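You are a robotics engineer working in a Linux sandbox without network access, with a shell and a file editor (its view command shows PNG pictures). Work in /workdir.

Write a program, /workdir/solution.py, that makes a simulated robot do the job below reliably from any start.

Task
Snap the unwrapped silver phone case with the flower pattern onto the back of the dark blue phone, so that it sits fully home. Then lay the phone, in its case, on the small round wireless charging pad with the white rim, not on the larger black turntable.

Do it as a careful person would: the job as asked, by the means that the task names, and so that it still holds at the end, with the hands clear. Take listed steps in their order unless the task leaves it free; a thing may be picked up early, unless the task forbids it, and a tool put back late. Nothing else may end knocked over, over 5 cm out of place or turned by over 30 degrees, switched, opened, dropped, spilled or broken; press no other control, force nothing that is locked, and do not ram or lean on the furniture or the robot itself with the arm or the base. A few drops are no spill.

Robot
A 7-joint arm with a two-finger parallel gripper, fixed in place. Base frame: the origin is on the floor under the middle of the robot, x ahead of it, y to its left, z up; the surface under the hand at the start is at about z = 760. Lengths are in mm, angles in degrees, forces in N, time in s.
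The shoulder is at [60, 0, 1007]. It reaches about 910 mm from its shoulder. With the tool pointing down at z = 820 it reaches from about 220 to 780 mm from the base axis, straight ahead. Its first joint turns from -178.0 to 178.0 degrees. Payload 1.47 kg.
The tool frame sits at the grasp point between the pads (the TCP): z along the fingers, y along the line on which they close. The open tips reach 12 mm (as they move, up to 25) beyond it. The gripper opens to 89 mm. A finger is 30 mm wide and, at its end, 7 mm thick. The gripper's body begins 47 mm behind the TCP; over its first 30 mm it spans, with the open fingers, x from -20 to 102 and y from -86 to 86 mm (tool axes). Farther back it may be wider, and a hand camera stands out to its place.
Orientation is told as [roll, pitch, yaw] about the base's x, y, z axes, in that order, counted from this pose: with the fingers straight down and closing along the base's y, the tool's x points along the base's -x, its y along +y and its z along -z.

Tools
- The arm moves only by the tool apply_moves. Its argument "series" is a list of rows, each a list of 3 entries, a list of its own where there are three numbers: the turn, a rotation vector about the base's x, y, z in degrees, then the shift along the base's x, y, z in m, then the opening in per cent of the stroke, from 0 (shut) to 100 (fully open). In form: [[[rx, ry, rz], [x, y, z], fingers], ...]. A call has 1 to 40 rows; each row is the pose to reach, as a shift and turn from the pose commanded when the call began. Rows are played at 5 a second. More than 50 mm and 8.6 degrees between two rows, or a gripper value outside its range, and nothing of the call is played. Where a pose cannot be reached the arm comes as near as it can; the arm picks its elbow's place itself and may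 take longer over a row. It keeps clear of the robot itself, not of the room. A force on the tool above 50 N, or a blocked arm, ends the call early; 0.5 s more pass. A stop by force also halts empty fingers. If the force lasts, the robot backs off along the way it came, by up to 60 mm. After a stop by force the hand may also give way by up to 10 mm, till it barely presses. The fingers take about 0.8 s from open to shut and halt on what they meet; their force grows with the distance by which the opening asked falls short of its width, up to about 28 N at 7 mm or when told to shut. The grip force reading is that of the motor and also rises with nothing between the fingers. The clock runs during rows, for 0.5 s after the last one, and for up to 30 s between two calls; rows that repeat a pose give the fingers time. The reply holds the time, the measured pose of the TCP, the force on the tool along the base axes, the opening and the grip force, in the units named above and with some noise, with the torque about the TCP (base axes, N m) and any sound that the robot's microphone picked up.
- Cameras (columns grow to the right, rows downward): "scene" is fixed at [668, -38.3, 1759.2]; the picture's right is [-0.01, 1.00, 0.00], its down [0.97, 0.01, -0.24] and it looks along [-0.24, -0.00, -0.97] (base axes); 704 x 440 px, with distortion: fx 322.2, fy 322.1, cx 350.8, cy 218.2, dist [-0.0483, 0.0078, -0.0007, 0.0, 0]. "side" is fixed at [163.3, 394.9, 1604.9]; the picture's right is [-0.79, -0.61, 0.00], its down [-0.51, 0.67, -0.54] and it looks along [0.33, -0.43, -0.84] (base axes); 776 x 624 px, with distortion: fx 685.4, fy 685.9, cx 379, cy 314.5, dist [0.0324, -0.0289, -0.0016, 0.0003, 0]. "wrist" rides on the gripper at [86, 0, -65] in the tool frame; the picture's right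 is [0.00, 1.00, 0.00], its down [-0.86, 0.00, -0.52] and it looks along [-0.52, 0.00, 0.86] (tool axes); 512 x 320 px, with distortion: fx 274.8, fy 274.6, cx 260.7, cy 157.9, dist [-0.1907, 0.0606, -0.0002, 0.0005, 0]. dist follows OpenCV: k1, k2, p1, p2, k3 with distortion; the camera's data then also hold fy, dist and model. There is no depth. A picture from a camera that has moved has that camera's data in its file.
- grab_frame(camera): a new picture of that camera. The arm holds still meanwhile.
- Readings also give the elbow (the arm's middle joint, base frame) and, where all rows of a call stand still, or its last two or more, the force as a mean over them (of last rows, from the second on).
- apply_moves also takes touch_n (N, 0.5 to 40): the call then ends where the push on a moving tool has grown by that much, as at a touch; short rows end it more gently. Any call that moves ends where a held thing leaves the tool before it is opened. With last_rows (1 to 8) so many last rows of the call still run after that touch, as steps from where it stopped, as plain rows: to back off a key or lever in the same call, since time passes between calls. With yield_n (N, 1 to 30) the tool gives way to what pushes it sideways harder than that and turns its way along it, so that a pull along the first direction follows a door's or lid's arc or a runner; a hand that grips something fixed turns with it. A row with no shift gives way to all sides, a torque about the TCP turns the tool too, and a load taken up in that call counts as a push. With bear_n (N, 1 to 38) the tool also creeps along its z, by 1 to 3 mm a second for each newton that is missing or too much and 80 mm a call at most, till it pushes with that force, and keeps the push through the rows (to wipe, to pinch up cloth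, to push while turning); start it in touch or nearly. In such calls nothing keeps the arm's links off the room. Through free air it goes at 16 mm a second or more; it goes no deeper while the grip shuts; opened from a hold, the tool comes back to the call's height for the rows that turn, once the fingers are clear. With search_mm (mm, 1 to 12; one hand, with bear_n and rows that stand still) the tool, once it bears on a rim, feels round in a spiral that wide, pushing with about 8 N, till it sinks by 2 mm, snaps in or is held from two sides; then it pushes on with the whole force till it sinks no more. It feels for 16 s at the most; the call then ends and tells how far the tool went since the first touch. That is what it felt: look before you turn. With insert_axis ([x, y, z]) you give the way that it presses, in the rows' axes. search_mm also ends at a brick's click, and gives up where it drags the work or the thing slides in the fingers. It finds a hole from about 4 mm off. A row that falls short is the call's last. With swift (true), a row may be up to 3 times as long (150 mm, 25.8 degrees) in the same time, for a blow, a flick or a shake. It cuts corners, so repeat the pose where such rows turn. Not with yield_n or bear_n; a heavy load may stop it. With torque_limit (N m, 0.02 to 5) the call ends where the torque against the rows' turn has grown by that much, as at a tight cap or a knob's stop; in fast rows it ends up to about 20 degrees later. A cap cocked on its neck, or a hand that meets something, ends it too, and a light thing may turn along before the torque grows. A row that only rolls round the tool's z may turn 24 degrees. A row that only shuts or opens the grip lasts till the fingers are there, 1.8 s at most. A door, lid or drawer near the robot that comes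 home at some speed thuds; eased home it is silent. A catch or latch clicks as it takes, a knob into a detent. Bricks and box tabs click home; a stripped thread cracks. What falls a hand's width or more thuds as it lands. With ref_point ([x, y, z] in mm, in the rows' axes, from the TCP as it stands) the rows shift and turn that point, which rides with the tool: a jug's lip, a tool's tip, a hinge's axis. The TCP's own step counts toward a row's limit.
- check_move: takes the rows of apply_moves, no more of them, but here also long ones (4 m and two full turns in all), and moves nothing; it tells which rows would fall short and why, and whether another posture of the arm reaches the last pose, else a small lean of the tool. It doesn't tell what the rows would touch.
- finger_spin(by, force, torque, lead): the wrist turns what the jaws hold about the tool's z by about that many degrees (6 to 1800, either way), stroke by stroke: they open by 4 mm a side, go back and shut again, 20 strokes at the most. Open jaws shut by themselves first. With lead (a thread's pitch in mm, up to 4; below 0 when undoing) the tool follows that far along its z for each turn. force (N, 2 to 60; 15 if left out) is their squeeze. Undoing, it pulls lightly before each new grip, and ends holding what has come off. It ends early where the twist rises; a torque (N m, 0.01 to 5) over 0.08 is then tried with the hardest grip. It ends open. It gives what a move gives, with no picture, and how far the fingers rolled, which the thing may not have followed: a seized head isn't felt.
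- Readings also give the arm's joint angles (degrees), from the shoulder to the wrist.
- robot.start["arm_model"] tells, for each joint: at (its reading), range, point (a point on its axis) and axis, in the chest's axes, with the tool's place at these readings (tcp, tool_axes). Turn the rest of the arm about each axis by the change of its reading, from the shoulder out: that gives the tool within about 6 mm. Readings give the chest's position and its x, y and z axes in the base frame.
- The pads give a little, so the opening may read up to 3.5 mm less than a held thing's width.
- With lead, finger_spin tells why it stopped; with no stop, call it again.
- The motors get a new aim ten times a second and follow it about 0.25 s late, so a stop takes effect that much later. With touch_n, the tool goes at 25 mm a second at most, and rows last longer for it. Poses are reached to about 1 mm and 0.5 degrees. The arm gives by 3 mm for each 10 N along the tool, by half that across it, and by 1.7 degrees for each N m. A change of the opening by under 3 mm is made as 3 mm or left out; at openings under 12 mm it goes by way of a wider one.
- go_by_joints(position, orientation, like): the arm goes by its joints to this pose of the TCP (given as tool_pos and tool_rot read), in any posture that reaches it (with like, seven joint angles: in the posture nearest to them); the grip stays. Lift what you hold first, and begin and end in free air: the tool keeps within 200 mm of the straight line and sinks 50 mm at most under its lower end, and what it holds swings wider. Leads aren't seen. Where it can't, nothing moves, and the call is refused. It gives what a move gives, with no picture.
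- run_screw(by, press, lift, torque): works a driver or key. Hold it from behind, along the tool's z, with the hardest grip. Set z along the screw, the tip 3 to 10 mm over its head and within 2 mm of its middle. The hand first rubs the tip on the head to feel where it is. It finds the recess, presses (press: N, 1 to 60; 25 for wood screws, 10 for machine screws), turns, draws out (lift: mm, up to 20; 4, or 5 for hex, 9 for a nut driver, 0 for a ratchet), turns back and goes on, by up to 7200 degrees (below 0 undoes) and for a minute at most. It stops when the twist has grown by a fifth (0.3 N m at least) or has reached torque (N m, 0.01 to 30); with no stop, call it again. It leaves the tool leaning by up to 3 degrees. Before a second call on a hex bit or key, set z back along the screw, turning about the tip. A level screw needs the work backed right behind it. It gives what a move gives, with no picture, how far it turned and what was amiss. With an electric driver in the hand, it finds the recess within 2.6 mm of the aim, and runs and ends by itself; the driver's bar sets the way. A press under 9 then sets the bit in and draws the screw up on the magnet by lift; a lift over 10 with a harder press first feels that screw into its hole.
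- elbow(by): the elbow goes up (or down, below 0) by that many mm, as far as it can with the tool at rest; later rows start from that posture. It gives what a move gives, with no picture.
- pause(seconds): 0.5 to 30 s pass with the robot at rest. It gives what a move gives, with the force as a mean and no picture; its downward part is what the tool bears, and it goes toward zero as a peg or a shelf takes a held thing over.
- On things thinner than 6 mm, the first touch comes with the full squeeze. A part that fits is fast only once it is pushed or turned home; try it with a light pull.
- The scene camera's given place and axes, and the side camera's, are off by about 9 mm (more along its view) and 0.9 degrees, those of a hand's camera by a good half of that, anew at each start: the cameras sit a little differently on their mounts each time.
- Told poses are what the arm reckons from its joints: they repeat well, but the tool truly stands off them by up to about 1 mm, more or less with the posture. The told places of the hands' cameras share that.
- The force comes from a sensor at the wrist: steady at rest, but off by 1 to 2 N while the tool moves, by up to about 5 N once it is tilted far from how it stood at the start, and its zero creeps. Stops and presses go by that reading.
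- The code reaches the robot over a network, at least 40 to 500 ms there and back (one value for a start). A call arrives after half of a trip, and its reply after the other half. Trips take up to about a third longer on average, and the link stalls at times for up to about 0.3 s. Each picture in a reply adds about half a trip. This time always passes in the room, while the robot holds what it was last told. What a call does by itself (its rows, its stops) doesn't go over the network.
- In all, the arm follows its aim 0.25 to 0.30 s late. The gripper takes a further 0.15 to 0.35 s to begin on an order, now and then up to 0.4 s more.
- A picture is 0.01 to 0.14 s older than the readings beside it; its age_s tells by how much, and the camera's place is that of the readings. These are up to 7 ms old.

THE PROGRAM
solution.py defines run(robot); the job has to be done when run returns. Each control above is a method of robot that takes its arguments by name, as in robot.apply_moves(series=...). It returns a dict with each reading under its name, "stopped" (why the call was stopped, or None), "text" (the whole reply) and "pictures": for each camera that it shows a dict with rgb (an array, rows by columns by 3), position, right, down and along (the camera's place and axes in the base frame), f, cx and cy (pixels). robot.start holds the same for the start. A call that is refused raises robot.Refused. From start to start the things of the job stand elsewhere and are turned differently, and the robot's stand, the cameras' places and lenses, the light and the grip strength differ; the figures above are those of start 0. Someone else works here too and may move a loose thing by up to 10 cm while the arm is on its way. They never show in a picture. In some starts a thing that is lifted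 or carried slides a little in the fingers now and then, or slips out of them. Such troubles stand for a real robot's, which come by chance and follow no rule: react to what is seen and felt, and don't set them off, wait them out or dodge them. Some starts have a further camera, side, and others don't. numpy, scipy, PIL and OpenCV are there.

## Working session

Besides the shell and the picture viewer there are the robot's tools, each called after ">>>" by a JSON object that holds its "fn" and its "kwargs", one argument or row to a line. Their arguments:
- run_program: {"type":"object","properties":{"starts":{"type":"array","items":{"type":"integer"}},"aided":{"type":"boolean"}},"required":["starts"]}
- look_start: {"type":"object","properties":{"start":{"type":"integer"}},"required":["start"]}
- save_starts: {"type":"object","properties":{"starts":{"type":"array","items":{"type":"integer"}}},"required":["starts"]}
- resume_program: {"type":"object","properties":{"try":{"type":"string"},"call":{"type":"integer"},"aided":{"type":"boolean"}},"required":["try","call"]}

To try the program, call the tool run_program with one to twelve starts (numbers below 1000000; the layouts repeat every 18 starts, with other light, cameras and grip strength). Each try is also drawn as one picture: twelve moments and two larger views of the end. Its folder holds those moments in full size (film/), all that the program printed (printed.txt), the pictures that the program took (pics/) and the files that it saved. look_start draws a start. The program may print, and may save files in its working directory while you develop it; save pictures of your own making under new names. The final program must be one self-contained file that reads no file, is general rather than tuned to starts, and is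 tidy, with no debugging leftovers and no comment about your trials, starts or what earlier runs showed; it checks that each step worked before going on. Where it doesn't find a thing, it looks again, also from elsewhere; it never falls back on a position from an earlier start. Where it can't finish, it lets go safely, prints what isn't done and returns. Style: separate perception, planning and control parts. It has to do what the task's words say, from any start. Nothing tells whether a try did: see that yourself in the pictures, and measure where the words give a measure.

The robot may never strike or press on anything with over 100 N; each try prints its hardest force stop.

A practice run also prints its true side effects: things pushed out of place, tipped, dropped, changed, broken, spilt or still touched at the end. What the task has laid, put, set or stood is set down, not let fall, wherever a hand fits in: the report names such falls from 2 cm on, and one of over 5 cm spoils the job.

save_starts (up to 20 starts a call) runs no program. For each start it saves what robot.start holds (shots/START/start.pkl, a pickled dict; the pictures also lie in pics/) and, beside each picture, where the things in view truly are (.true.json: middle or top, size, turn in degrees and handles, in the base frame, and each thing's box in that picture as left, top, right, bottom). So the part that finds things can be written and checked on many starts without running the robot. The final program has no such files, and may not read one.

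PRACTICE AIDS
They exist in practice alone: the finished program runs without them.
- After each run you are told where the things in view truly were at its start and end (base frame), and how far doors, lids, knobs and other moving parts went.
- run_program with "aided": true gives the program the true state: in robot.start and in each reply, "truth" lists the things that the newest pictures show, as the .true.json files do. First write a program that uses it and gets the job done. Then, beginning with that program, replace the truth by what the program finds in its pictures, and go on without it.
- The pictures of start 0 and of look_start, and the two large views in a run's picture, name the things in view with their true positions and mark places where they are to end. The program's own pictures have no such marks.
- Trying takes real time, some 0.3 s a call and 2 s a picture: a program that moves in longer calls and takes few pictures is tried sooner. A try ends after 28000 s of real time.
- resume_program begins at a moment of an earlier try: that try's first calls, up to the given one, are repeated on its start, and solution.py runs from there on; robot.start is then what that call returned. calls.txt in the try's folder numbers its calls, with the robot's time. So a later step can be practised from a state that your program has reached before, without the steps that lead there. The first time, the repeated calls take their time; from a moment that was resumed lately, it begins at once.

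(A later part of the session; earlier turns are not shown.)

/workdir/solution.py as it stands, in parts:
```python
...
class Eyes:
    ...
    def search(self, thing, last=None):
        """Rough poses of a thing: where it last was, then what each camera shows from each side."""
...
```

>>> {"fn": "run_program", "kwargs": {
  "starts": [212,213,214,215,216,217,14,100]
}}

```text
start 212: the program ran to its end; ended at 123 s after 82 calls; force stops 0; side effects: none; picture: runs/027_start212/film.png
truly, at the start (base frame, mm): phone middle [331.0, 248.0, 765.0], turned 49.0 degrees; charging pad top [800.0, 130.0, 769.0], turned -90.0 degrees; silver flower phone case middle [370.0, 100.0, 766.0], turned -90.0 degrees; microfibre cloth middle [544.0, -102.0, 761.0], its own corners [[468.0, -36.0, 761.0], [479.0, -174.0, 761.0], [616.0, -167.0, 761.0], [605.0, -30.0, 761.0]], 100% lying open; turntable power key middle [682.0, -45.0, 776.0], slid to -0.0 (shut 0.0, open 2.0)
truly, at the end (base frame, mm): phone middle [800.0, 130.0, 774.0], turned 100.0 degrees; charging pad top [800.0, 130.0, 769.0], turned -90.0 degrees; silver flower phone case middle [800.0, 130.0, 775.0], turned 100.0 degrees; wireless charging pad middle [800.0, 130.0, 764.0], turned -90.0 degrees; wireless charging pad plug middle [954.0, 130.0, 880.0], turned -90.0 degrees; turntable platter middle [760.0, -45.0, 796.0], turned to -0.0 degrees (shut 0.0, open 360.0); wireless charging pad cord middle [915.0, 132.0, 786.0]; display turntable middle [760.0, -45.0, 775.0], turned -90.0 degrees; turntable power key middle [682.0, -45.0, 776.0], slid to -0.0 (shut 0.0, open 2.0); display turntable plug middle [954.0, -45.0, 880.0], turned -90.0 degrees; display turntable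 cord middle [911.0, -42.0, 785.0]; clear argyle phone case middle [875.0, 409.0, 766.0], turned -88.0 degrees; empty case bag middle [869.0, 407.0, 760.0]; microfibre cloth middle [544.0, -102.0, 761.0], its own corners [[468.0, -36.0, 761.0], [479.0, -174.0, 761.0], [616.0, -167.0, 761.0], [605.0, -30.0, 761.0]], 100% lying open; red flower phone case middle [716.0, 458.0, 767.0], turned -84.0 degrees; red flower case bag middle [713.0, 457.0, 767.0]
truly, parts that move: turntable power key slides from 0 (shut) to 2 (open) mm: -0 at the start, -0 to -0 on the way, -0 at the end; spray pump slides from 0 (shut) to 6 (open) mm: -0 at the start, -0 to -0 on the way, -0 at the end; turntable platter turns from 0 (shut) to 360 (open) degrees: -0 at the start, -0 to -0 on the way, -0 at the end; printer 7 key slides from 0 (shut) to 2 (open) mm: -0 at the start, -0 to -0 on the way, -0 at the end; printer 4 key slides from 0 (shut) to 2 (open) mm: -0 at the start, -0 to -0 on the way, -0 at the end; printer 8 key slides from 0 (shut) to 2 (open) mm: -0 at the start, -0 to -0 on the way, -0 at the end; phone power key slides from 0 (shut) to 1 (open) mm: -0 at the start, -0 to -0 on the way, -0 at the end; printer lid turns from 0 (shut) to 100 (open) degrees: -0 at the start, -0 to -0 on the way, -0 at the end
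Done: the case is snapped on and the phone lies on the charging pad.

start 213: the program ran to its end; ended at 166 s after 89 calls; force stops 0; side effects: none; picture: runs/027_start213/film.png
truly, at the start (base frame, mm): phone middle [553.0, 253.0, 765.0], turned -165.0 degrees; charging pad top [800.0, 80.0, 769.0], turned -90.0 degrees; silver flower phone case middle [370.0, 50.0, 766.0], turned -90.0 degrees
truly, at the end (base frame, mm): phone middle [801.0, 81.0, 774.0], turned 96.0 degrees; charging pad top [800.0, 80.0, 769.0], turned -90.0 degrees; silver flower phone case middle [801.0, 81.0, 775.0], turned 96.0 degrees; wireless charging pad middle [800.0, 80.0, 764.0], turned -90.0 degrees; wireless charging pad plug middle [954.0, 80.0, 880.0], turned -90.0 degrees; wireless charging pad cord middle [916.0, 82.0, 786.0]; turntable platter middle [760.0, -95.0, 796.0], turned to -0.0 degrees (shut 0.0, open 360.0); display turntable middle [760.0, -95.0, 775.0], turned -90.0 degrees; display turntable plug middle [954.0, -95.0, 880.0], turned -90.0 degrees; display turntable cord middle [911.0, -92.0, 785.0]; clear argyle phone case middle [875.0, 359.0, 766.0], turned -88.0 degrees; empty case bag middle [869.0, 357.0, 760.0]; microfibre cloth middle [544.0, -152.0, 761.0], its own corners [[468.0, -86.0, 761.0], [479.0, -224.0, 761.0], [616.0, -217.0, 761.0], [605.0, -80.0, 761.0]], 100% lying open; printer 1 key middle [716.0, -258.0, 813.0], slid to -0.0 (shut 0.0, open 2.0); printer 4 key middle [691.0, -258.0, 813.0], slid to -0.0 (shut 0.0, open 2.0); red flower phone case middle [716.0, 408.0, 767.0], turned -84.0 degrees
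truly, parts that move: turntable power key slides from 0 (shut) to 2 (open) mm: -0 at the start, -0 to -0 on the way, -0 at the end; spray pump slides from 0 (shut) to 6 (open) mm: -0 at the start, -0 to -0 on the way, -0 at the end; turntable platter turns from 0 (shut) to 360 (open) degrees: -0 at the start, -0 to -0 on the way, -0 at the end; printer 7 key slides from 0 (shut) to 2 (open) mm: -0 at the start, -0 to -0 on the way, -0 at the end; printer 4 key slides from 0 (shut) to 2 (open) mm: -0 at the start, -0 to -0 on the way, -0 at the end; printer 8 key slides from 0 (shut) to 2 (open) mm: -0 at the start, -0 to -0 on the way, -0 at the end; volume up key slides from 0 (shut) to 1 (open) mm: -0 at the start, -0 to -0 on the way, -0 at the end; volume down key slides from 0 (shut) to 1 (open) mm: -0 at the start, -0 to -0 on the way, -0 at the end
Done: the case is snapped on and the phone lies on the charging pad.

start 214: the program ran to its end; ended at 126 s after 81 calls; force stops 0; side effects: none; picture: runs/027_start214/film.png
truly, at the start (base frame, mm): phone middle [422.0, 315.0, 765.0], turned -87.0 degrees; charging pad top [800.0, 80.0, 769.0], turned -90.0 degrees; spray pump middle [525.0, -335.0, 891.0], slid to -0.0 (shut 0.0, open 6.0); screen cleaner spray middle [525.0, -335.0, 819.0], turned -90.0 degrees; microfibre cloth middle [544.0, -152.0, 761.0], its own corners [[468.0, -86.0, 761.0], [479.0, -224.0, 761.0], [616.0, -217.0, 761.0], [605.0, -80.0, 761.0]], 100% lying open; printer 7 key middle [666.0, -258.0, 813.0], slid to -0.0 (shut 0.0, open 2.0); printer 8 key middle [666.0, -286.0, 813.0], slid to -0.0 (shut 0.0, open 2.0); printer 9 key middle [666.0, -314.0, 813.0], slid to -0.0 (shut 0.0, open 2.0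); printer 4 key middle [691.0, -258.0, 813.0], slid to -0.0 (shut 0.0, open 2.0); silver flower phone case middle [370.0, 50.0, 766.0], turned -90.0 degrees; printer 5 key middle [691.0, -286.0, 813.0], slid to -0.0 (shut 0.0, open 2.0); printer print key middle [666.0, -342.0, 813.0], slid to -0.0 (shut 0.0, open 2.0); printer 6 key middle [691.0, -314.0, 813.0], slid to -0.0 (shut 0.0, open 2.0); printer 1 key middle [716.0, -258.0, 813.0], slid to -0.0 (shut 0.0, open 2.0); turntable power key middle [682.0, -95.0, 776.0], slid to -0.0 (shut 0.0, open 2.0); printer 2 key middle [716.0, -286.0, 813.0], slid to -0.0 (shut 0.0, open 2.0)
truly, at the end (base frame, mm): phone middle [800.0, 80.0, 774.0], turned -84.0 degrees; charging pad top [800.0, 80.0, 769.0], turned -90.0 degrees; silver flower phone case middle [800.0, 80.0, 775.0], turned -84.0 degrees; wireless charging pad middle [800.0, 80.0, 764.0], turned -90.0 degrees; wireless charging pad plug middle [954.0, 80.0, 880.0], turned -90.0 degrees; wireless charging pad cord middle [916.0, 82.0, 786.0]; turntable platter middle [760.0, -95.0, 796.0], turned to -0.0 degrees (shut 0.0, open 360.0); display turntable middle [760.0, -95.0, 775.0], turned -90.0 degrees; display turntable plug middle [954.0, -95.0, 880.0], turned -90.0 degrees; display turntable cord middle [911.0, -92.0, 785.0]; clear argyle phone case middle [875.0, 359.0, 766.0], turned -88.0 degrees; empty case bag middle [869.0, 357.0, 760.0]; microfibre cloth middle [544.0, -152.0, 761.0], its own corners [[468.0, -86.0, 761.0], [479.0, -224.0, 761.0], [616.0, -217.0, 761.0], [605.0, -80.0, 761.0]], 100% lying open; printer 1 key middle [716.0, -258.0, 813.0], slid to -0.0 (shut 0.0, open 2.0); printer 4 key middle [691.0, -258.0, 813.0], slid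 to -0.0 (shut 0.0, open 2.0); red flower phone case middle [716.0, 408.0, 767.0], turned -84.0 degrees
truly, parts that move: spray pump slides from 0 (shut) to 6 (open) mm: -0 at the start, -0 to -0 on the way, -0 at the end; printer 7 key slides from 0 (shut) to 2 (open) mm: -0 at the start, -0 to -0 on the way, -0 at the end; printer 8 key slides from 0 (shut) to 2 (open) mm: -0 at the start, -0 to -0 on the way, -0 at the end; printer 9 key slides from 0 (shut) to 2 (open) mm: -0 at the start, -0 to -0 on the way, -0 at the end; printer 4 key slides from 0 (shut) to 2 (open) mm: -0 at the start, -0 to -0 on the way, -0 at the end; printer 5 key slides from 0 (shut) to 2 (open) mm: -0 at the start, -0 to -0 on the way, -0 at the end; printer print key slides from 0 (shut) to 2 (open) mm: -0 at the start, -0 to -0 on the way, -0 at the end; printer 6 key slides from 0 (shut) to 2 (open) mm: -0 at the start, -0 to -0 on the way, -0 at the end
Done: the case is snapped on and the phone lies on the charging pad.

start 215: the program ran to its end; ended at 136 s after 89 calls; force stops 0; side effects: none; picture: runs/027_start215/film.png
truly, at the start (base frame, mm): phone middle [578.0, 234.0, 765.0], turned 179.0 degrees; charging pad top [800.0, 80.0, 769.0], turned -90.0 degrees; silver flower phone case middle [370.0, 50.0, 766.0], turned -90.0 degrees; microfibre cloth middle [544.0, -152.0, 761.0], its own corners [[468.0, -86.0, 761.0], [479.0, -224.0, 761.0], [616.0, -217.0, 761.0], [605.0, -80.0, 761.0]], 100% lying open; turntable power key middle [682.0, -95.0, 776.0], slid to -0.0 (shut 0.0, open 2.0); turntable platter middle [760.0, -95.0, 796.0], turned to -0.0 degrees (shut 0.0, open 360.0); display turntable middle [760.0, -95.0,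 775.0], turned -90.0 degrees; spray pump middle [525.0, -335.0, 891.0], slid to -0.0 (shut 0.0, open 6.0); printer 7 key middle [666.0, -258.0, 813.0], slid to -0.0 (shut 0.0, open 2.0); wireless charging pad middle [800.0, 80.0, 764.0], turned -90.0 degrees; printer 4 key middle [691.0, -258.0, 813.0], slid to -0.0 (shut 0.0, open 2.0); screen cleaner spray middle [525.0, -335.0, 819.0], turned -90.0 degrees; printer 8 key middle [666.0, -286.0, 813.0], slid to -0.0 (shut 0.0, open 2.0); printer 1 key middle [716.0, -258.0, 813.0], slid to -0.0 (shut 0.0, open 2.0); printer 5 key middle [691.0, -286.0, 813.0], slid to -0.0 (shut 0.0, open 2.0); printer 9 key middle [666.0, -314.0, 813.0], slid to -0.0 (shut 0.0, open 2.0)
truly, at the end (base frame, mm): phone middle [801.0, 79.0, 774.0], turned 96.0 degrees; charging pad top [800.0, 80.0, 769.0], turned -90.0 degrees; silver flower phone case middle [801.0, 79.0, 775.0], turned 96.0 degrees; wireless charging pad middle [800.0, 80.0, 764.0], turned -90.0 degrees; wireless charging pad plug middle [954.0, 80.0, 880.0], turned -90.0 degrees; wireless charging pad cord middle [916.0, 82.0, 786.0]; turntable platter middle [760.0, -95.0, 796.0], turned to -0.0 degrees (shut 0.0, open 360.0); display turntable middle [760.0, -95.0, 775.0], turned -90.0 degrees; turntable power key middle [682.0, -95.0, 776.0], slid to -0.0 (shut 0.0, open 2.0); display turntable plug middle [954.0, -95.0, 880.0], turned -90.0 degrees; display turntable cord middle [911.0, -92.0, 785.0]; clear argyle phone case middle [875.0, 359.0, 766.0], turned -88.0 degrees; empty case bag middle [869.0, 357.0, 760.0]; microfibre cloth middle [544.0, -152.0, 761.0], its own corners [[468.0, -86.0, 761.0], [479.0, -224.0, 761.0], [616.0, -217.0, 761.0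], [605.0, -80.0, 761.0]], 100% lying open; printer 1 key middle [716.0, -258.0, 813.0], slid to -0.0 (shut 0.0, open 2.0); printer 4 key middle [691.0, -258.0, 813.0], slid to -0.0 (shut 0.0, open 2.0)
truly, parts that move: turntable power key slides from 0 (shut) to 2 (open) mm: -0 at the start, -0 to -0 on the way, -0 at the end; turntable platter turns from 0 (shut) to 360 (open) degrees: -0 at the start, -0 to -0 on the way, -0 at the end; spray pump slides from 0 (shut) to 6 (open) mm: -0 at the start, -0 to -0 on the way, -0 at the end; printer 7 key slides from 0 (shut) to 2 (open) mm: -0 at the start, -0 to -0 on the way, -0 at the end; printer 4 key slides from 0 (shut) to 2 (open) mm: -0 at the start, -0 to -0 on the way, -0 at the end; printer 8 key slides from 0 (shut) to 2 (open) mm: -0 at the start, -0 to -0 on the way, -0 at the end; printer 1 key slides from 0 (shut) to 2 (open) mm: -0 at the start, -0 to -0 on the way, -0 at the end; printer 5 key slides from 0 (shut) to 2 (open) mm: -0 at the start, -0 to -0 on the way, -0 at the end
Done: the case is snapped on and the phone lies on the charging pad.

start 216: the program ran to its end; ended at 141 s after 82 calls; force stops 0; side effects: none; picture: runs/027_start216/film.png
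truly, at the start (base frame, mm): phone middle [374.0, 202.0, 765.0], turned 78.0 degrees; charging pad top [850.0, 30.0, 769.0], turned -90.0 degrees; silver flower phone case middle [420.0, 0.0, 766.0], turned -90.0 degrees; microfibre cloth middle [594.0, -202.0, 761.0], its own corners [[518.0, -136.0, 761.0], [529.0, -274.0, 761.0], [666.0, -267.0, 761.0], [655.0, -130.0, 761.0]], 100% lying open; spray pump middle [575.0, -385.0, 891.0], slid to -0.0 (shut 0.0, open 6.0); screen cleaner spray middle [575.0, -385.0, 819.0], turned -90.0 degrees; turntable power key middle [732.0, -145.0, 776.0], slid to -0.0 (shut 0.0, open 2.0); printer 7 key middle [716.0, -308.0, 813.0], slid to -0.0 (shut 0.0, open 2.0); printer 8 key middle [716.0, -336.0, 813.0], slid to -0.0 (shut 0.0, open 2.0); printer 4 key middle [741.0, -308.0, 813.0], slid to -0.0 (shut 0.0, open 2.0); printer 9 key middle [716.0, -364.0, 813.0], slid to -0.0 (shut 0.0, open 2.0); printer 5 key middle [741.0, -336.0, 813.0], slid to -0.0 (shut 0.0, open 2.0); printer 1 key middle [766.0, -308.0, 813.0], slid to -0.0 (shut 0.0, open 2.0); printer print key middle [716.0, -392.0, 813.0], slid to -0.0 (shut 0.0, open 2.0); printer 6 key middle [741.0, -364.0, 813.0], slid to -0.0 (shut 0.0, open 2.0); turntable platter middle [810.0, -145.0, 796.0], turned to -0.0 degrees (shut 0.0, open 360.0)
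truly, at the end (base frame, mm): phone middle [851.0, 29.0, 774.0], turned 93.0 degrees; charging pad top [850.0, 30.0, 769.0], turned -90.0 degrees; silver flower phone case middle [851.0, 29.0, 775.0], turned 93.0 degrees; wireless charging pad middle [850.0, 30.0, 764.0], turned -90.0 degrees; turntable platter middle [810.0, -145.0, 796.0], turned to -0.0 degrees (shut 0.0, open 360.0); wireless charging pad plug middle [1004.0, 30.0, 880.0], turned -90.0 degrees; wireless charging pad cord middle [966.0, 32.0, 786.0]; display turntable middle [810.0, -145.0, 775.0], turned -90.0 degrees; turntable power key middle [732.0, -145.0, 776.0], slid to -0.0 (shut 0.0, open 2.0); display turntable plug middle [1004.0, -145.0, 880.0], turned -90.0 degrees; display turntable cord middle [961.0, -142.0, 785.0]; microfibre cloth middle [594.0, -202.0, 761.0], its own corners [[518.0, -136.0, 761.0], [529.0, -274.0, 761.0], [666.0, -267.0, 761.0], [655.0, -130.0, 761.0]], 100% lying open; clear argyle phone case middle [925.0, 309.0, 766.0], turned -88.0 degrees; empty case bag middle [919.0, 307.0, 760.0]; printer 1 key middle [766.0, -308.0, 813.0], slid to -0.0 (shut 0.0, open 2.0); printer 4 key middle [741.0, -308.0, 813.0], slid to -0.0 (shut 0.0, open 2.0)
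truly, parts that move: spray pump slides from 0 (shut) to 6 (open) mm: -0 at the start, -0 to -0 on the way, -0 at the end; turntable power key slides from 0 (shut) to 2 (open) mm: -0 at the start, -0 to -0 on the way, -0 at the end; printer 7 key slides from 0 (shut) to 2 (open) mm: -0 at the start, -0 to -0 on the way, -0 at the end; printer 8 key slides from 0 (shut) to 2 (open) mm: -0 at the start, -0 to -0 on the way, -0 at the end; printer 4 key slides from 0 (shut) to 2 (open) mm: -0 at the start, -0 to -0 on the way, -0 at the end; printer 9 key slides from 0 (shut) to 2 (open) mm: -0 at the start, -0 to -0 on the way, -0 at the end; printer 5 key slides from 0 (shut) to 2 (open) mm: -0 at the start, -0 to -0 on the way, -0 at the end; printer 1 key slides from 0 (shut) to 2 (open) mm: -0 at the start, -0 to -0 on the way, -0 at the end
Done: the case is snapped on and the phone lies on the charging pad.

start 217: the program ran to its end; ended at 132 s after 84 calls; force stops 0; side effects: none; picture: runs/027_start217/film.png
truly, at the start (base frame, mm): phone middle [414.0, 344.0, 765.0], turned -124.0 degrees; charging pad top [850.0, 30.0, 769.0], turned -90.0 degrees; volume down key middle [417.0, 293.0, 764.0], slid to -0.0 (shut 0.0, open 1.0); silver flower phone case middle [420.0, 0.0, 766.0], turned -90.0 degrees; red flower phone case middle [766.0, 358.0, 767.0], turned -84.0 degrees; red flower case bag middle [763.0, 357.0, 767.0]; black dragon phone case middle [776.0, 473.0, 767.0], turned -87.0 degrees; black dragon case bag middle [774.0, 473.0, 766.0]
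truly, at the end (base frame, mm): phone middle [851.0, 30.0, 774.0], turned -88.0 degrees; charging pad top [850.0, 30.0, 769.0], turned -90.0 degrees; silver flower phone case middle [851.0, 30.0, 775.0], turned -88.0 degrees; wireless charging pad middle [850.0, 30.0, 764.0], turned -90.0 degrees; turntable platter middle [810.0, -145.0, 796.0], turned to -0.0 degrees (shut 0.0, open 360.0); wireless charging pad plug middle [1004.0, 30.0, 880.0], turned -90.0 degrees; wireless charging pad cord middle [966.0, 32.0, 786.0]; display turntable middle [810.0, -145.0, 775.0], turned -90.0 degrees; turntable power key middle [732.0, -145.0, 776.0], slid to -0.0 (shut 0.0, open 2.0); display turntable plug middle [1004.0, -145.0, 880.0], turned -90.0 degrees; display turntable cord middle [961.0, -142.0, 785.0]; microfibre cloth middle [594.0, -202.0, 761.0], its own corners [[518.0, -136.0, 761.0], [529.0, -274.0, 761.0], [666.0, -267.0, 761.0], [655.0, -130.0, 761.0]], 100% lying open; clear argyle phone case middle [925.0, 309.0, 766.0], turned -88.0 degrees; empty case bag middle [919.0, 307.0, 760.0]; printer 1 key middle [766.0, -308.0, 813.0], slid to -0.0 (shut 0.0, open 2.0); printer 4 key middle [741.0, -308.0, 813.0], slid to -0.0 (shut 0.0, open 2.0)
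truly, parts that move: volume down key slides from 0 (shut) to 1 (open) mm: -0 at the start, -0 to -0 on the way, -0 at the end; turntable power key slides from 0 (shut) to 2 (open) mm: -0 at the start, -0 to -0 on the way, -0 at the end; turntable platter turns from 0 (shut) to 360 (open) degrees: -0 at the start, -0 to -0 on the way, -0 at the end; printer 7 key slides from 0 (shut) to 2 (open) mm: -0 at the start, -0 to -0 on the way, -0 at the end; printer 4 key slides from 0 (shut) to 2 (open) mm: -0 at the start, -0 to -0 on the way, -0 at the end; printer 8 key slides from 0 (shut) to 2 (open) mm: -0 at the start, -0 to -0 on the way, -0 at the end; volume up key slides from 0 (shut) to 1 (open) mm: -0 at the start, -0 to -0 on the way, -0 at the end; printer 1 key slides from 0 (shut) to 2 (open) mm: -0 at the start, -0 to -0 on the way, -0 at the end
Done: the case is snapped on and the phone lies on the charging pad.

start 14: the program ran to its end; ended at 124 s after 82 calls; force stops 0; side effects: none; picture: runs/027_start14/film.png
truly, at the start (base frame, mm): phone middle [331.0, 248.0, 765.0], turned 49.0 degrees; charging pad top [800.0, 130.0, 769.0], turned -90.0 degrees; spray pump middle [525.0, -285.0, 891.0], slid to -0.0 (shut 0.0, open 6.0); microfibre cloth middle [544.0, -102.0, 761.0], its own corners [[468.0, -36.0, 761.0], [479.0, -174.0, 761.0], [616.0, -167.0, 761.0], [605.0, -30.0, 761.0]], 100% lying open; screen cleaner spray middle [525.0, -285.0, 819.0], turned -90.0 degrees; printer 7 key middle [666.0, -208.0, 813.0], slid to -0.0 (shut 0.0, open 2.0); silver flower phone case middle [370.0, 100.0, 766.0], turned -90.0 degrees; printer 8 key middle [666.0, -236.0, 813.0], slid to -0.0 (shut 0.0, open 2.0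); turntable power key middle [682.0, -45.0, 776.0], slid to -0.0 (shut 0.0, open 2.0); printer 4 key middle [691.0, -208.0, 813.0], slid to -0.0 (shut 0.0, open 2.0); printer 9 key middle [666.0, -264.0, 813.0], slid to -0.0 (shut 0.0, open 2.0); printer 5 key middle [691.0, -236.0, 813.0], slid to -0.0 (shut 0.0, open 2.0); printer 1 key middle [716.0, -208.0, 813.0], slid to -0.0 (shut 0.0, open 2.0); printer print key middle [666.0, -292.0, 813.0], slid to -0.0 (shut 0.0, open 2.0); printer 6 key middle [691.0, -264.0, 813.0], slid to -0.0 (shut 0.0, open 2.0); printer 2 key middle [716.0, -236.0, 813.0], slid to -0.0 (shut 0.0, open 2.0)
truly, at the end (base frame, mm): phone middle [800.0, 131.0, 774.0], turned 100.0 degrees; charging pad top [800.0, 130.0, 769.0], turned -90.0 degrees; silver flower phone case middle [800.0, 131.0, 775.0], turned 100.0 degrees; wireless charging pad middle [800.0, 130.0, 764.0], turned -90.0 degrees; wireless charging pad plug middle [954.0, 130.0, 880.0], turned -90.0 degrees; turntable platter middle [760.0, -45.0, 796.0], turned to -0.0 degrees (shut 0.0, open 360.0); wireless charging pad cord middle [916.0, 132.0, 786.0]; display turntable middle [760.0, -45.0, 775.0], turned -90.0 degrees; display turntable plug middle [954.0, -45.0, 880.0], turned -90.0 degrees; display turntable cord middle [911.0, -42.0, 785.0]; clear argyle phone case middle [875.0, 409.0, 766.0], turned -88.0 degrees; empty case bag middle [869.0, 407.0, 760.0]; microfibre cloth middle [544.0, -102.0, 761.0], its own corners [[468.0, -36.0, 761.0], [479.0, -174.0, 761.0], [616.0, -167.0, 761.0], [605.0, -30.0, 761.0]], 100% lying open; printer 1 key middle [716.0, -208.0, 813.0], slid to -0.0 (shut 0.0, open 2.0); printer 4 key middle [691.0, -208.0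, 813.0], slid to -0.0 (shut 0.0, open 2.0); red flower phone case middle [716.0, 458.0, 767.0], turned -84.0 degrees
truly, parts that move: spray pump slides from 0 (shut) to 6 (open) mm: -0 at the start, -0 to -0 on the way, -0 at the end; printer 7 key slides from 0 (shut) to 2 (open) mm: -0 at the start, -0 to -0 on the way, -0 at the end; printer 8 key slides from 0 (shut) to 2 (open) mm: -0 at the start, -0 to -0 on the way, -0 at the end; turntable power key slides from 0 (shut) to 2 (open) mm: -0 at the start, -0 to -0 on the way, -0 at the end; printer 4 key slides from 0 (shut) to 2 (open) mm: -0 at the start, -0 to -0 on the way, -0 at the end; printer 9 key slides from 0 (shut) to 2 (open) mm: -0 at the start, -0 to -0 on the way, -0 at the end; printer 5 key slides from 0 (shut) to 2 (open) mm: -0 at the start, -0 to -0 on the way, -0 at the end; printer 1 key slides from 0 (shut) to 2 (open) mm: -0 at the start, -0 to -0 on the way, -0 at the end
Done: the case is snapped on and the phone lies on the charging pad.

start 100: the program ran to its end; ended at 157 s after 85 calls; force stops 0; side effects: none; picture: runs/027_start100/film.png
truly, at the start (base frame, mm): phone middle [437.0, 328.0, 765.0], turned -123.0 degrees; charging pad top [800.0, 80.0, 769.0], turned -90.0 degrees; spray pump middle [525.0, -335.0, 891.0], slid to -0.0 (shut 0.0, open 6.0); microfibre cloth middle [544.0, -152.0, 761.0], its own corners [[468.0, -86.0, 761.0], [479.0, -224.0, 761.0], [616.0, -217.0, 761.0], [605.0, -80.0, 761.0]], 100% lying open; screen cleaner spray middle [525.0, -335.0, 819.0], turned -90.0 degrees; printer 7 key middle [666.0, -258.0, 813.0], slid to -0.0 (shut 0.0, open 2.0); printer 8 key middle [666.0, -286.0, 813.0], slid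 to -0.0 (shut 0.0, open 2.0); printer 4 key middle [691.0, -258.0, 813.0], slid to -0.0 (shut 0.0, open 2.0); turntable power key middle [682.0, -95.0, 776.0], slid to -0.0 (shut 0.0, open 2.0); printer 9 key middle [666.0, -314.0, 813.0], slid to -0.0 (shut 0.0, open 2.0); printer 5 key middle [691.0, -286.0, 813.0], slid to -0.0 (shut 0.0, open 2.0); printer 1 key middle [716.0, -258.0, 813.0], slid to -0.0 (shut 0.0, open 2.0); printer 6 key middle [691.0, -314.0, 813.0], slid to -0.0 (shut 0.0, open 2.0); printer print key middle [666.0, -342.0, 813.0], slid to -0.0 (shut 0.0, open 2.0); printer 2 key middle [716.0, -286.0, 813.0], slid to -0.0 (shut 0.0, open 2.0); printer 0 key middle [691.0, -342.0, 813.0], slid to -0.0 (shut 0.0, open 2.0)
truly, at the end (base frame, mm): phone middle [801.0, 80.0, 774.0], turned -83.0 degrees; charging pad top [800.0, 80.0, 769.0], turned -90.0 degrees; silver flower phone case middle [801.0, 80.0, 775.0], turned -83.0 degrees; wireless charging pad middle [800.0, 80.0, 764.0], turned -90.0 degrees; wireless charging pad plug middle [954.0, 80.0, 880.0], turned -90.0 degrees; wireless charging pad cord middle [916.0, 82.0, 786.0]; turntable platter middle [760.0, -95.0, 796.0], turned to -0.0 degrees (shut 0.0, open 360.0); display turntable middle [760.0, -95.0, 775.0], turned -90.0 degrees; display turntable plug middle [954.0, -95.0, 880.0], turned -90.0 degrees; display turntable cord middle [911.0, -92.0, 785.0]; clear argyle phone case middle [875.0, 359.0, 766.0], turned -88.0 degrees; empty case bag middle [869.0, 357.0, 760.0]; microfibre cloth middle [544.0, -152.0, 761.0], its own corners [[468.0, -86.0, 761.0], [479.0, -224.0, 761.0], [616.0, -217.0, 761.0], [605.0, -80.0, 761.0]], 100% lying open; printer 1 key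 middle [716.0, -258.0, 813.0], slid to -0.0 (shut 0.0, open 2.0); printer 4 key middle [691.0, -258.0, 813.0], slid to -0.0 (shut 0.0, open 2.0); red flower phone case middle [716.0, 408.0, 767.0], turned -84.0 degrees
truly, parts that move: spray pump slides from 0 (shut) to 6 (open) mm: -0 at the start, -0 to -0 on the way, -0 at the end; printer 7 key slides from 0 (shut) to 2 (open) mm: -0 at the start, -0 to -0 on the way, -0 at the end; printer 8 key slides from 0 (shut) to 2 (open) mm: -0 at the start, -0 to -0 on the way, -0 at the end; printer 4 key slides from 0 (shut) to 2 (open) mm: -0 at the start, -0 to -0 on the way, -0 at the end; turntable power key slides from 0 (shut) to 2 (open) mm: -0 at the start, -0 to -0 on the way, -0 at the end; printer 9 key slides from 0 (shut) to 2 (open) mm: -0 at the start, -0 to -0 on the way, -0 at the end; printer 5 key slides from 0 (shut) to 2 (open) mm: -0 at the start, -0 to -0 on the way, -0 at the end; printer 1 key slides from 0 (shut) to 2 (open) mm: -0 at the start, -0 to -0 on the way, -0 at the end
Done: the case is snapped on and the phone lies on the charging pad.
```

```bash
cd /workdir && for r in runs/027_*; do python3 - "$r" <<'EOF'
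import sys,re
T=open(sys.argv[1]+'/trace.txt').read().split('\n')
z=[float(l.replace('[',' ').split()[3]) for l in T if l.startswith('case')]
f=[re.search(r"bear_n': (\d+)",l).group(1) for l in T if 'heard: snap' in l]
m=[l.split()[-1] for l in T if l.startswith('mount')]
print(sys.argv[1][5:],'offset',m,'snap at',f,'sank by %.2f'%(z[1]-z[2]),'over bare case %.2f'%(z[2]-z[0]))
EOF
done; python3 dev/final.py && sed -n '/^class Job/,$p' solution.py
```

```text
027_start100 offset ['0.57'] snap at ['30'] sank by 1.16 over bare case -0.03
027_start14 offset ['0.47'] snap at ['30'] sank by 1.16 over bare case -0.21
027_start212 offset ['0.4'] snap at ['30'] sank by 1.12 over bare case -0.21
027_start213 offset ['0.21'] snap at ['30'] sank by 1.16 over bare case -0.03
027_start214 offset ['0.36'] snap at ['30'] sank by 0.85 over bare case 0.32
027_start215 offset ['0.38'] snap at ['30'] sank by 1.10 over bare case 0.31
027_start216 offset ['0.3'] snap at ['22'] sank by 1.21 over bare case 0.18
027_start217 offset ['1.14'] snap at ['30'] sank by 1.10 over bare case -0.38
1143 lines; longest 100
unused: ['_', 'run']
class Job:
    """Looks at the case, does the step that is due, and so on until nothing is left."""

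    def __init__(self, robot):
        self.arm = Arm(robot)
        self.eyes = Eyes(robot, self.arm)
        self.hand = Hand(self.arm, self.eyes)
        self.case = self.phone = self.pad = None     # where each was last seen or left
        self.free_place = None                       # where the case has lain on the bare table
        self.pressed = False                         # the case is pressed on
        self.laid = False                            # the last step set it down on the pad

    def step(self):
        """Do the next step. Tells whether the job is done."""
        if self.eyes.mount is None:
            self.case = self.free_place = self.eyes.calibrate()
        self.case, phone_inside = self.eyes.find_case(self.case)
        height = self.case[2, 3] - CASE_HEIGHT - self.eyes.table
        level = tilt_of(self.case) < 2
        from_pad = np.inf if self.pad is None else distance_between(self.case, self.pad)
        self.pressed &= phone_inside and self.arm.sound != "pop"
        if self.laid and self.pressed and level and from_pad < 8 and abs(height - PAD_HEIGHT) < 3:
            return True
        self.laid = False
        if from_pad < 140 and phone_inside and not self.pressed:
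            self.press_home()
        elif from_pad < 140:
            self.move_case(place_before(self.pad))
        elif not level or height > 4.5:
            self.move_case(self.free_place, bare=not phone_inside)
        elif self.pressed:
            self.lay_on_pad()
        elif phone_inside:
            self.press_home()
        else:
            self.put_case_on_phone()
        return False

    def take_case(self, lean=0.0, reverse=False):
        """Grip and lift the case. Where a finger has no room, slide the case away from there."""
        try:
            self.hand.pick(self.case, lean, reverse)
        except Blocked as block:
            case, _ = self.eyes.find_case(self.case)
            if difference(case, self.case)[0] < 3:
                self.hand.slide(case, 30 * way_out(case, block.side))
            raise
        view = self.hand.lift()
        if self.pressed and not self.hand.holds_phone():
            self.pressed = False
            raise Setback("the phone does not come up with the case")
        return view

    def move_case(self, place, bare=False):
        """Take the case from where it lies badly to a free place; if `bare`, without the phone."""
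        self.take_case(lean_to_reach(self.case), reverse=abs(twist_of(self.case)) > 90)
        if bare:
            self.hand.shed_phone()
        self.case = self.hand.put_down(place)

    def put_case_on_phone(self):
        """Lower the case over the phone's back, head to head, and leave it resting there."""
        hand, last_seen = self.hand, self.phone
        try:
            self.phone = self.eyes.find_phone(self.phone)
        except Setback:
            self.move_case(spots_near(self.case)[1])         # the case may be what hides it
            raise
        seen_twice = last_seen is not None and difference(last_seen, self.phone)[0] < 2
        view = self.take_case()
        self.free_place = hand.case
        for _ in range(3):
            view = hand.carry(peeking_place(self.phone, transform(inverse(hand.case), view.eye)))
            phone = align_on_flash(view, self.phone)
            if phone is None and not seen_twice:
                break
            seat = raised(self.phone if phone is None else phone, CASE_BACK + SNAP_TRAVEL)
            self.arm.settle(hand.tool_for(raised(seat, 12)), step=15)
            if hand.lower(seat, force=6):
                self.case = hand.release()
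                return
            view = hand.lift()
        self.case = hand.put_down(self.free_place)
        raise Setback("the case does not meet the phone where it was")

    def press_home(self):
        """Press the middle; if no snap is heard, press harder, and near both ends as well.

        A leaning tool would shove the phone along, so it presses only once.
        """
        if not self.hand.press(self.case, 0, (12, 22, 30)) and not lean_to_reach(self.case):
            for ahead in (0, -32, 32):
                self.hand.press(self.case, ahead, (12, 22, 30, 37))
        self.pressed = True

    def lay_on_pad(self):
        """Carry the phone in its case to the pad, leaning the tool as far as the reach needs."""
        hand, eyes = self.hand, self.eyes
        eyes.note_pad()
        self.pad = eyes.find_pad(self.pad)
        goal, before = raised(self.pad, CASE_HEIGHT), place_before(self.pad)
        eyes.travel(tool_over(before, 90))
        lean = lean_to_reach(goal)
        can_lean = self.arm.reaches(grip_pose(outer_end(self.case), lean))
        self.take_case(lean if can_lean else 0, reverse=abs(twist_of(self.case)) > 90)
        hand.carry(flat_pose(*before[:3, 3], heading_of(hand.front)))
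        hand.carry(before)
        if not can_lean or eyes.pad_has_moved():
            self.case = hand.put_down(before)
            return
        hand.carry(goal)
        self.arm.settle(hand.tool_for(raised(goal, 7)))
        hand.lower(goal)
        self.case, self.laid = hand.release(), True

    def let_go(self):
        """Set down whatever is held, and take the open hand up."""
        hand = self.hand
        if hand.held is not None:
            if self.arm.grips:
                hand.lower(hand.over_table(hand.front))
            self.case = hand.release()
        self.arm.rise_to(self.eyes.table + TRAVEL_HEIGHT)
        self.arm.set_fingers(OPEN)

    def withdraw(self):
        self.let_go()
        self.arm.go(pose((-40, 0, 70)) @ self.arm.tool)


def attempt(robot, action):
    """Gives what the action gives, or None after a setback."""
    try:
        return action()
    except (Setback, robot.Refused) as trouble:
        print(f"Setback: {trouble}.")
        return None


def run(robot):
    job = Job(robot)
    done = False
    for _ in range(MOST_STEPS):
        done = attempt(robot, job.step)
        if done:
            break
        attempt(robot, job.let_go)
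    attempt(robot, job.withdraw)
    if done:
        print("Done: the case is snapped on and the phone lies on the charging pad.")
    elif job.pressed:
        print("Not done: the case is pressed on, but the phone is not on the charging pad.")
    else:
        print("Not done: the case is not snapped on, and the phone is not on the charging pad.")
```

```bash
cd /workdir && python3 dev/final.py && wc -l solution.py && sed -n 1,330p solution.py
```

```text
1143 lines; longest 100
unused: ['_', 'run']
1143 solution.py
"""Snap the silver flower case onto the blue phone, then lay the phone on the charging pad.

Lengths are in mm, angles in degrees, forces in N. A pose is a 4 x 4 matrix in the base frame.
The frames of the case and of the phone sit in the middle of their backs, with x towards the
head (the camera end) and z out of the back.
"""
import re
from functools import lru_cache

import cv2
import numpy as np
from scipy.optimize import least_squares
from scipy.spatial.transform import Rotation

# ======================================================================================
# The things of the job, and geometry
# ======================================================================================

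TABLE_Z = 760.0
CASE_HEIGHT = 11.5
CASE_BACK = 2.0                  # thickness of the case's back
SNAP_TRAVEL = 1.2                # how much higher the case rests on the phone before it snaps
WINDOW = (52.3, -5.6)            # middle of the phone's camera window and of the case's cut-out
FLASH = (52.3, -0.8)             # the phone's flash, in that window
PHONE_HALF = (72.4, 40.7)
PHONE_HEIGHT = 9.0
PHONE_CORNER = 11.0
PAD_RADIUS = 49.0
PAD_FACE_RADIUS = 42.5           # the grey face inside the white rim
PAD_HEIGHT = 9.0

# The petals printed on the case, as ellipses: x, y, half axes, direction.
PETALS = np.array([
    (18.07, 26.72, 3.6, 2.4, 106), (27.22, 22.93, 3.5, 2.7, 16), (14.34, 21.76, 3.0, 2.2, 144),
    (25.75, 15.05, 4.1, 2.7, 132), (16.94, 13.84, 3.7, 2.7, 58), (-14.21, 11.45, 4.1, 2.7, 69),
    (-20.72, 9.64, 4.0, 2.7, 124), (33.93, 4.22, 6.3, 4.6, 72), (-39.17, 1.91, 6.3, 4.2, 70),
    (23.13, 0.82, 6.6, 4.5, 129), (-23.66, 2.16, 4.0, 2.8, 174), (-49.26, -1.03, 6.8, 4.5, 133),
    (-8.85, 1.60, 3.4, 2.7, 144), (-15.66, -4.22, 4.4, 3.0, 82), (19.46, -11.10, 6.5, 4.5, 1),
    (-28.97, -12.95, 6.4, 4.3, 156), (-53.14, -13.36, 6.9, 4.9, 7), (32.68, -20.65, 6.7, 4.6, 82),
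    (-39.50, -23.00, 7.1, 4.9, 84), (62.29, -19.85, 4.1, 2.4, 113), (3.67, -20.89, 4.5, 3.0, 3),
    (54.48, -26.21, 2.9, 1.9, 31), (-10.10, -29.23, 4.8, 3.2, 45), (0.42, -30.68, 5.0, 3.5, 113),
    (-7.65, -14.19, 4.6, 3.0, 60), (-12.93, -19.73, 4.1, 3.4, 0),
])
PETAL_POINTS = np.c_[PETALS[:, :2], np.zeros(len(PETALS))]


def pose(position=(0, 0, 0), turn=(0, 0, 0)):
    """A pose from a position and a rotation vector."""
    result = np.eye(4)
    result[:3, :3] = Rotation.from_rotvec(turn, degrees=True).as_matrix()
    result[:3, 3] = position
    return result


def flat_pose(x, y, z, heading):
    return pose((x, y, z), (0, 0, heading))


def transform(frame, points):
    return np.asarray(points, float) @ frame[:3, :3].T + frame[:3, 3]


def inverse(frame):
    return np.linalg.inv(frame)


def heading_of(frame):
    return np.degrees(np.arctan2(frame[1, 0], frame[0, 0]))


def tilt_of(frame):
    return np.degrees(np.arccos(np.clip(frame[2, 2], -1, 1)))


def turn_of(frame):
    return Rotation.from_matrix(frame[:3, :3]).as_rotvec(degrees=True)


def levelled(frame, z=None):
    return flat_pose(*frame[:2, 3], frame[2, 3] if z is None else z, heading_of(frame))


def raised(frame, height):
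    return pose((0, 0, height)) @ frame


def wrap(angle):
    return (angle + 180) % 360 - 180


def difference(a, b):
    """Distance and angle between two poses."""
    return np.linalg.norm(a[:3, 3] - b[:3, 3]), np.linalg.norm(turn_of(inverse(a) @ b))


def distance_between(a, b):
    """Distance between two poses, seen from above."""
    return np.linalg.norm(a[:2, 3] - b[:2, 3])


def grid(half_x, half_y, step):
    """Points of the plane z = 0, laid out like a picture: x along the columns, y down the rows."""
    x, y = np.meshgrid(np.arange(-half_x, half_x + 1e-6, step),
                       np.arange(-half_y, half_y + 1e-6, step))
    return np.stack([x, y, np.zeros_like(x)], axis=-1)


def box_distance(points, half, corner=0.0):
    """Signed distance of points from a rectangle with rounded corners."""
    beyond = np.abs(points[..., :2]) - np.subtract(half, corner)
    return (np.linalg.norm(np.maximum(beyond, 0), axis=-1)
            + np.minimum(beyond.max(axis=-1), 0) - corner)


def box_outline(half, corner, step):
    """Points and outward normals round a rectangle with rounded corners."""
    inner = np.subtract(half, corner)
    angles = np.arange(step / corner / 2, 2 * np.pi, step / corner)
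    arcs = np.c_[np.cos(angles), np.sin(angles)]
    points, normals = list(np.sign(arcs) * inner + corner * arcs), list(arcs)
    for side in (1, -1):
        for x in np.arange(-inner[0] + step / 2, inner[0], step):
            points.append((x, side * half[1]))
            normals.append((0, side))
        for y in np.arange(-inner[1] + step / 2, inner[1], step):
            points.append((side * half[0], y))
            normals.append((side, 0))
    zeros = np.zeros(len(points))
    return np.c_[points, zeros], np.c_[normals, zeros]


# ======================================================================================
# Perception
# ======================================================================================

class View:
    """A picture with its camera. `mount` corrects the told pose of the camera."""

    def __init__(self, picture, mount=None):
        self.rgb = np.asarray(picture["rgb"], np.float32)[..., :3]
        self.focal = np.array([picture["f"], picture.get("fy", picture["f"])])
        self.centre = np.array([picture["cx"], picture["cy"]])
        self.dist = np.asarray(picture.get("dist", np.zeros(5)), float)
        axes = np.array([picture["right"], picture["down"], picture["along"]]).T
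        self.told = pose(picture["position"], Rotation.from_matrix(axes).as_rotvec(degrees=True))
        self.camera = self.told if mount is None else self.told @ mount
        self.eye = self.camera[:3, 3]

    def project(self, points, camera=None):
        camera = self.camera if camera is None else camera
        local = (points - camera[:3, 3]) @ camera[:3, :3]
        depth = np.maximum(local[..., 2], 1.0)
        x, y = np.clip(local[..., 0] / depth, -2, 2), np.clip(local[..., 1] / depth, -2, 2)
        k1, k2, p1, p2, k3 = self.dist
        r2 = x * x + y * y
        gain = np.maximum(1 + r2 * (k1 + r2 * (k2 + r2 * k3)), 0.6)
        bent = np.stack([x * gain + 2 * p1 * x * y + p2 * (r2 + 2 * x * x),
                         y * gain + p1 * (r2 + 2 * y * y) + 2 * p2 * x * y], axis=-1)
        return bent * self.focal + self.centre

    def shows(self, points, margin=2):
        pixels = self.project(points)
        size = np.array(self.rgb.shape[1::-1])
        return np.all((pixels >= margin) & (pixels <= size - 1 - margin), axis=-1)

    def sample(self, points):
        """The colours at a two-dimensional array of points."""
        pixels = self.project(points).astype(np.float32)
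        return cv2.remap(self.rgb, pixels[..., 0], pixels[..., 1], cv2.INTER_CUBIC,
                         borderMode=cv2.BORDER_REPLICATE).clip(0, 255)

    def pixel_size(self, point):
        return np.linalg.norm(np.asarray(point) - self.eye) / self.focal[0]


def blur(image, sigma):
    return cv2.GaussianBlur(image.astype(np.float32), (0, 0), max(sigma, 0.3))


def best_matches(score_at, headings, points, count, spacing=40):
    """The best separate peaks (score, pose) of score maps over the given points and headings."""
    scores = np.array([score_at(heading) for heading in headings])
    best, which = scores.max(axis=0), scores.argmax(axis=0)
    peaks = []
    for _ in range(count):
        at = np.unravel_index(best.argmax(), best.shape)
        peaks.append((float(best[at]), flat_pose(*points[at], headings[which[at]])))
        best[np.linalg.norm(points - points[at], axis=-1) < spacing] = -1
    return peaks


def correlate(image, kernel):
    return cv2.filter2D(image, -1, kernel.astype(np.float32), borderType=cv2.BORDER_REPLICATE)


def masked_match(image, pattern, mask, floor):
    """Normalised correlation with a pattern inside a mask. `floor` mutes blank parts."""
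    weight = mask / mask.sum()
    pattern = pattern - (pattern * weight).sum()
    pattern = pattern / np.sqrt((pattern ** 2 * weight).sum())
    variance = correlate(image ** 2, weight) - correlate(image, weight) ** 2
    return correlate(image, pattern * weight) / np.sqrt(np.maximum(variance, 0) + floor ** 2)


def edges_along(view, points, normals, reach, signal):
    """The innermost clear rise of signal(rgb) along each normal: its point, and whether found."""
    step = min(reach / 25, 0.4)
    offsets = np.arange(-reach, reach + 1e-6, step)
    lines = points[:, None] + normals[:, None] * offsets[:, None]
    along = np.cross((0, 0, 1), normals)[:, None]
    profile = np.mean([signal(view.sample(lines + along * s)) for s in (-0.6, 0, 0.6)], axis=0)
    width = max(0.5 * view.pixel_size(points.mean(axis=0)), 0.3) / step
    smooth = cv2.GaussianBlur(profile, (int(6 * width) | 1, 1), width)
    slope = np.gradient(smooth, axis=1)
    inner = slope[:, 1:-1]
    peaks = ((inner >= slope[:, :-2]) & (inner > slope[:, 2:])
             & (inner > 0.5 * slope.max(axis=1, keepdims=True)))
    index = peaks.argmax(axis=1) + 1
    rows = np.arange(len(points))
    rise = smooth[rows, np.minimum(index + int(2 * width), len(offsets) - 1)] \
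        - smooth[rows, np.maximum(index - int(2 * width), 0)]
    found = peaks.any(axis=1) & (rise > 0.08)
    found &= view.shows(lines[:, 0]) & view.shows(lines[:, -1])
    return lines[rows, index], found


def log_red(rgb):
    return np.log(rgb[..., 0] + 12)


# ---- the case, known by its print ----------------------------------------------------

MOUNT_SPREAD = (6.0, 0.6)        # likely shift and turn of the hand camera on its mount
ARM_SPREAD = (0.4, 0.1)          # likely shift and turn of the tool off its told pose
PIXEL_SPREAD = 0.15
PRINT_STEP = 0.4
PRINT_GRID = grid(72, 40, PRINT_STEP)


def petal_distances(points):
    """Rough signed distance of points from each petal."""
    result = []
    for x, y, a, b, direction in PETALS:
        local = transform(inverse(flat_pose(x, y, 0, direction)), points)
        scaled = np.hypot(local[..., 0] / a, local[..., 1] / b)
        result.append(np.where(scaled < 0.5, -b / 2, np.hypot(local[..., 0], local[..., 1])
                               * (1 - 1 / np.maximum(scaled, 0.5))))
    return np.array(result)


@lru_cache(maxsize=None)
def petal_windows(margin):
    """For each petal, the cells of PRINT_GRID within the margin that are nearest to it."""
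    distances = petal_distances(PRINT_GRID)
    owner = np.where(distances.min(axis=0) < margin, distances.argmin(axis=0), -1)
    return [np.nonzero(owner == i) for i in range(len(PETALS))]


@lru_cache(maxsize=None)
def print_pattern(heading, step):
    """The print seen from above at a heading, and the part of the back to compare."""
    points = transform(flat_pose(0, 0, 0, -heading), grid(78, 78, step))
    ink = np.clip(0.5 - petal_distances(points).min(axis=0) / step, 0, 1)
    mask = box_distance(points, (66, 36), 8) < 0
    return ink, mask & (box_distance(points - (*WINDOW, 0), (10, 17)) > 0)


def ink_and_ground(view, points, step):
    """Brightness at the points, and the brightness that the silver would have without print."""
    shade = blur(view.sample(points)[..., 1:].mean(axis=-1), 0.3 / step)
    size = int(14 / step) | 1
    disc = cv2.getStructuringElement(cv2.MORPH_ELLIPSE, (size, size))
    return shade, cv2.morphologyEx(shade, cv2.MORPH_CLOSE, disc)


def match_print(view, frame, half, headings, count=1, step=2):
    """The best matches (score, pose) of the print in the plane of a frame, near its origin."""
    local = grid(*half, step)
    points = transform(frame, local)
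    shade, ground = ink_and_ground(view, points, step)
    dark = blur(np.clip(1 - shade / (ground + 4), 0, 0.5) * view.shows(points), 1.2 / step)
    softness = np.hypot(1.2, 0.5 * view.pixel_size(frame[:3, 3])) / step

    def score_at(heading):
        ink, mask = print_pattern(heading, step)
        return masked_match(dark, blur(ink, softness), mask, 0.025)

    return [(score, frame @ at) for score, at in best_matches(score_at, headings, local, count)]


def petal_pixels(view, case, margin):
    """Where the petals' middles are in the picture, near to where this pose has them."""
    shade, ground = ink_and_ground(view, transform(case, PRINT_GRID), PRINT_STEP)
    middles, seen = PETAL_POINTS.copy(), np.zeros(len(PETALS), bool)
    for i, window in enumerate(petal_windows(margin)):
        silver, ink = ground[window], np.percentile(shade[window], 10)
        darkness = (silver - shade[window]) / np.maximum(silver - ink, 1)
        weight = np.clip((darkness - 0.35) / 0.3, 0, 1)
        area = weight.sum() * PRINT_STEP ** 2 / (np.pi * PETALS[i, 2] * PETALS[i, 3])
        if 0.55 < area < 1.6 and ink < 0.87 * np.median(silver):
            middles[i], seen[i] = weight @ PRINT_GRID[window] / weight.sum(), True
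    points = transform(case, middles)
    return view.project(points), seen & view.shows(points, margin=10)


def fit_print(view, case):
    """Refine a near pose of the case in all six freedoms: (pose, pixels, seen), or None."""
    for margin in (3.0, 3.0, 2.0, 1.3, 1.3):
        pixels, seen = petal_pixels(view, case, margin)
        if seen.sum() < 9:
            return None

        def misfit(x):
            moved = case @ pose(x[:3], x[3:])
            return (view.project(transform(moved, PETAL_POINTS[seen])) - pixels[seen]).ravel()

        fit = least_squares(misfit, np.zeros(6), loss="soft_l1", f_scale=0.3)
        case = case @ pose(fit.x[:3], fit.x[3:])
    limit = max(0.7, 0.45 / view.pixel_size(case[:3, 3]))
    fitting = np.linalg.norm(fit.fun.reshape(-1, 2), axis=1) < limit
    seen[seen] = fitting
    return (case, pixels, seen) if fitting.sum() >= max(9, len(fitting) / 2) else None


def track_case(view, guess):
    """The case near a guessed pose, as fit_print gives it, or None."""
    found = fit_print(view, guess)
    if found:
        return found
    matches = [match for dz in (0, 8, -8, 16) for match in
```

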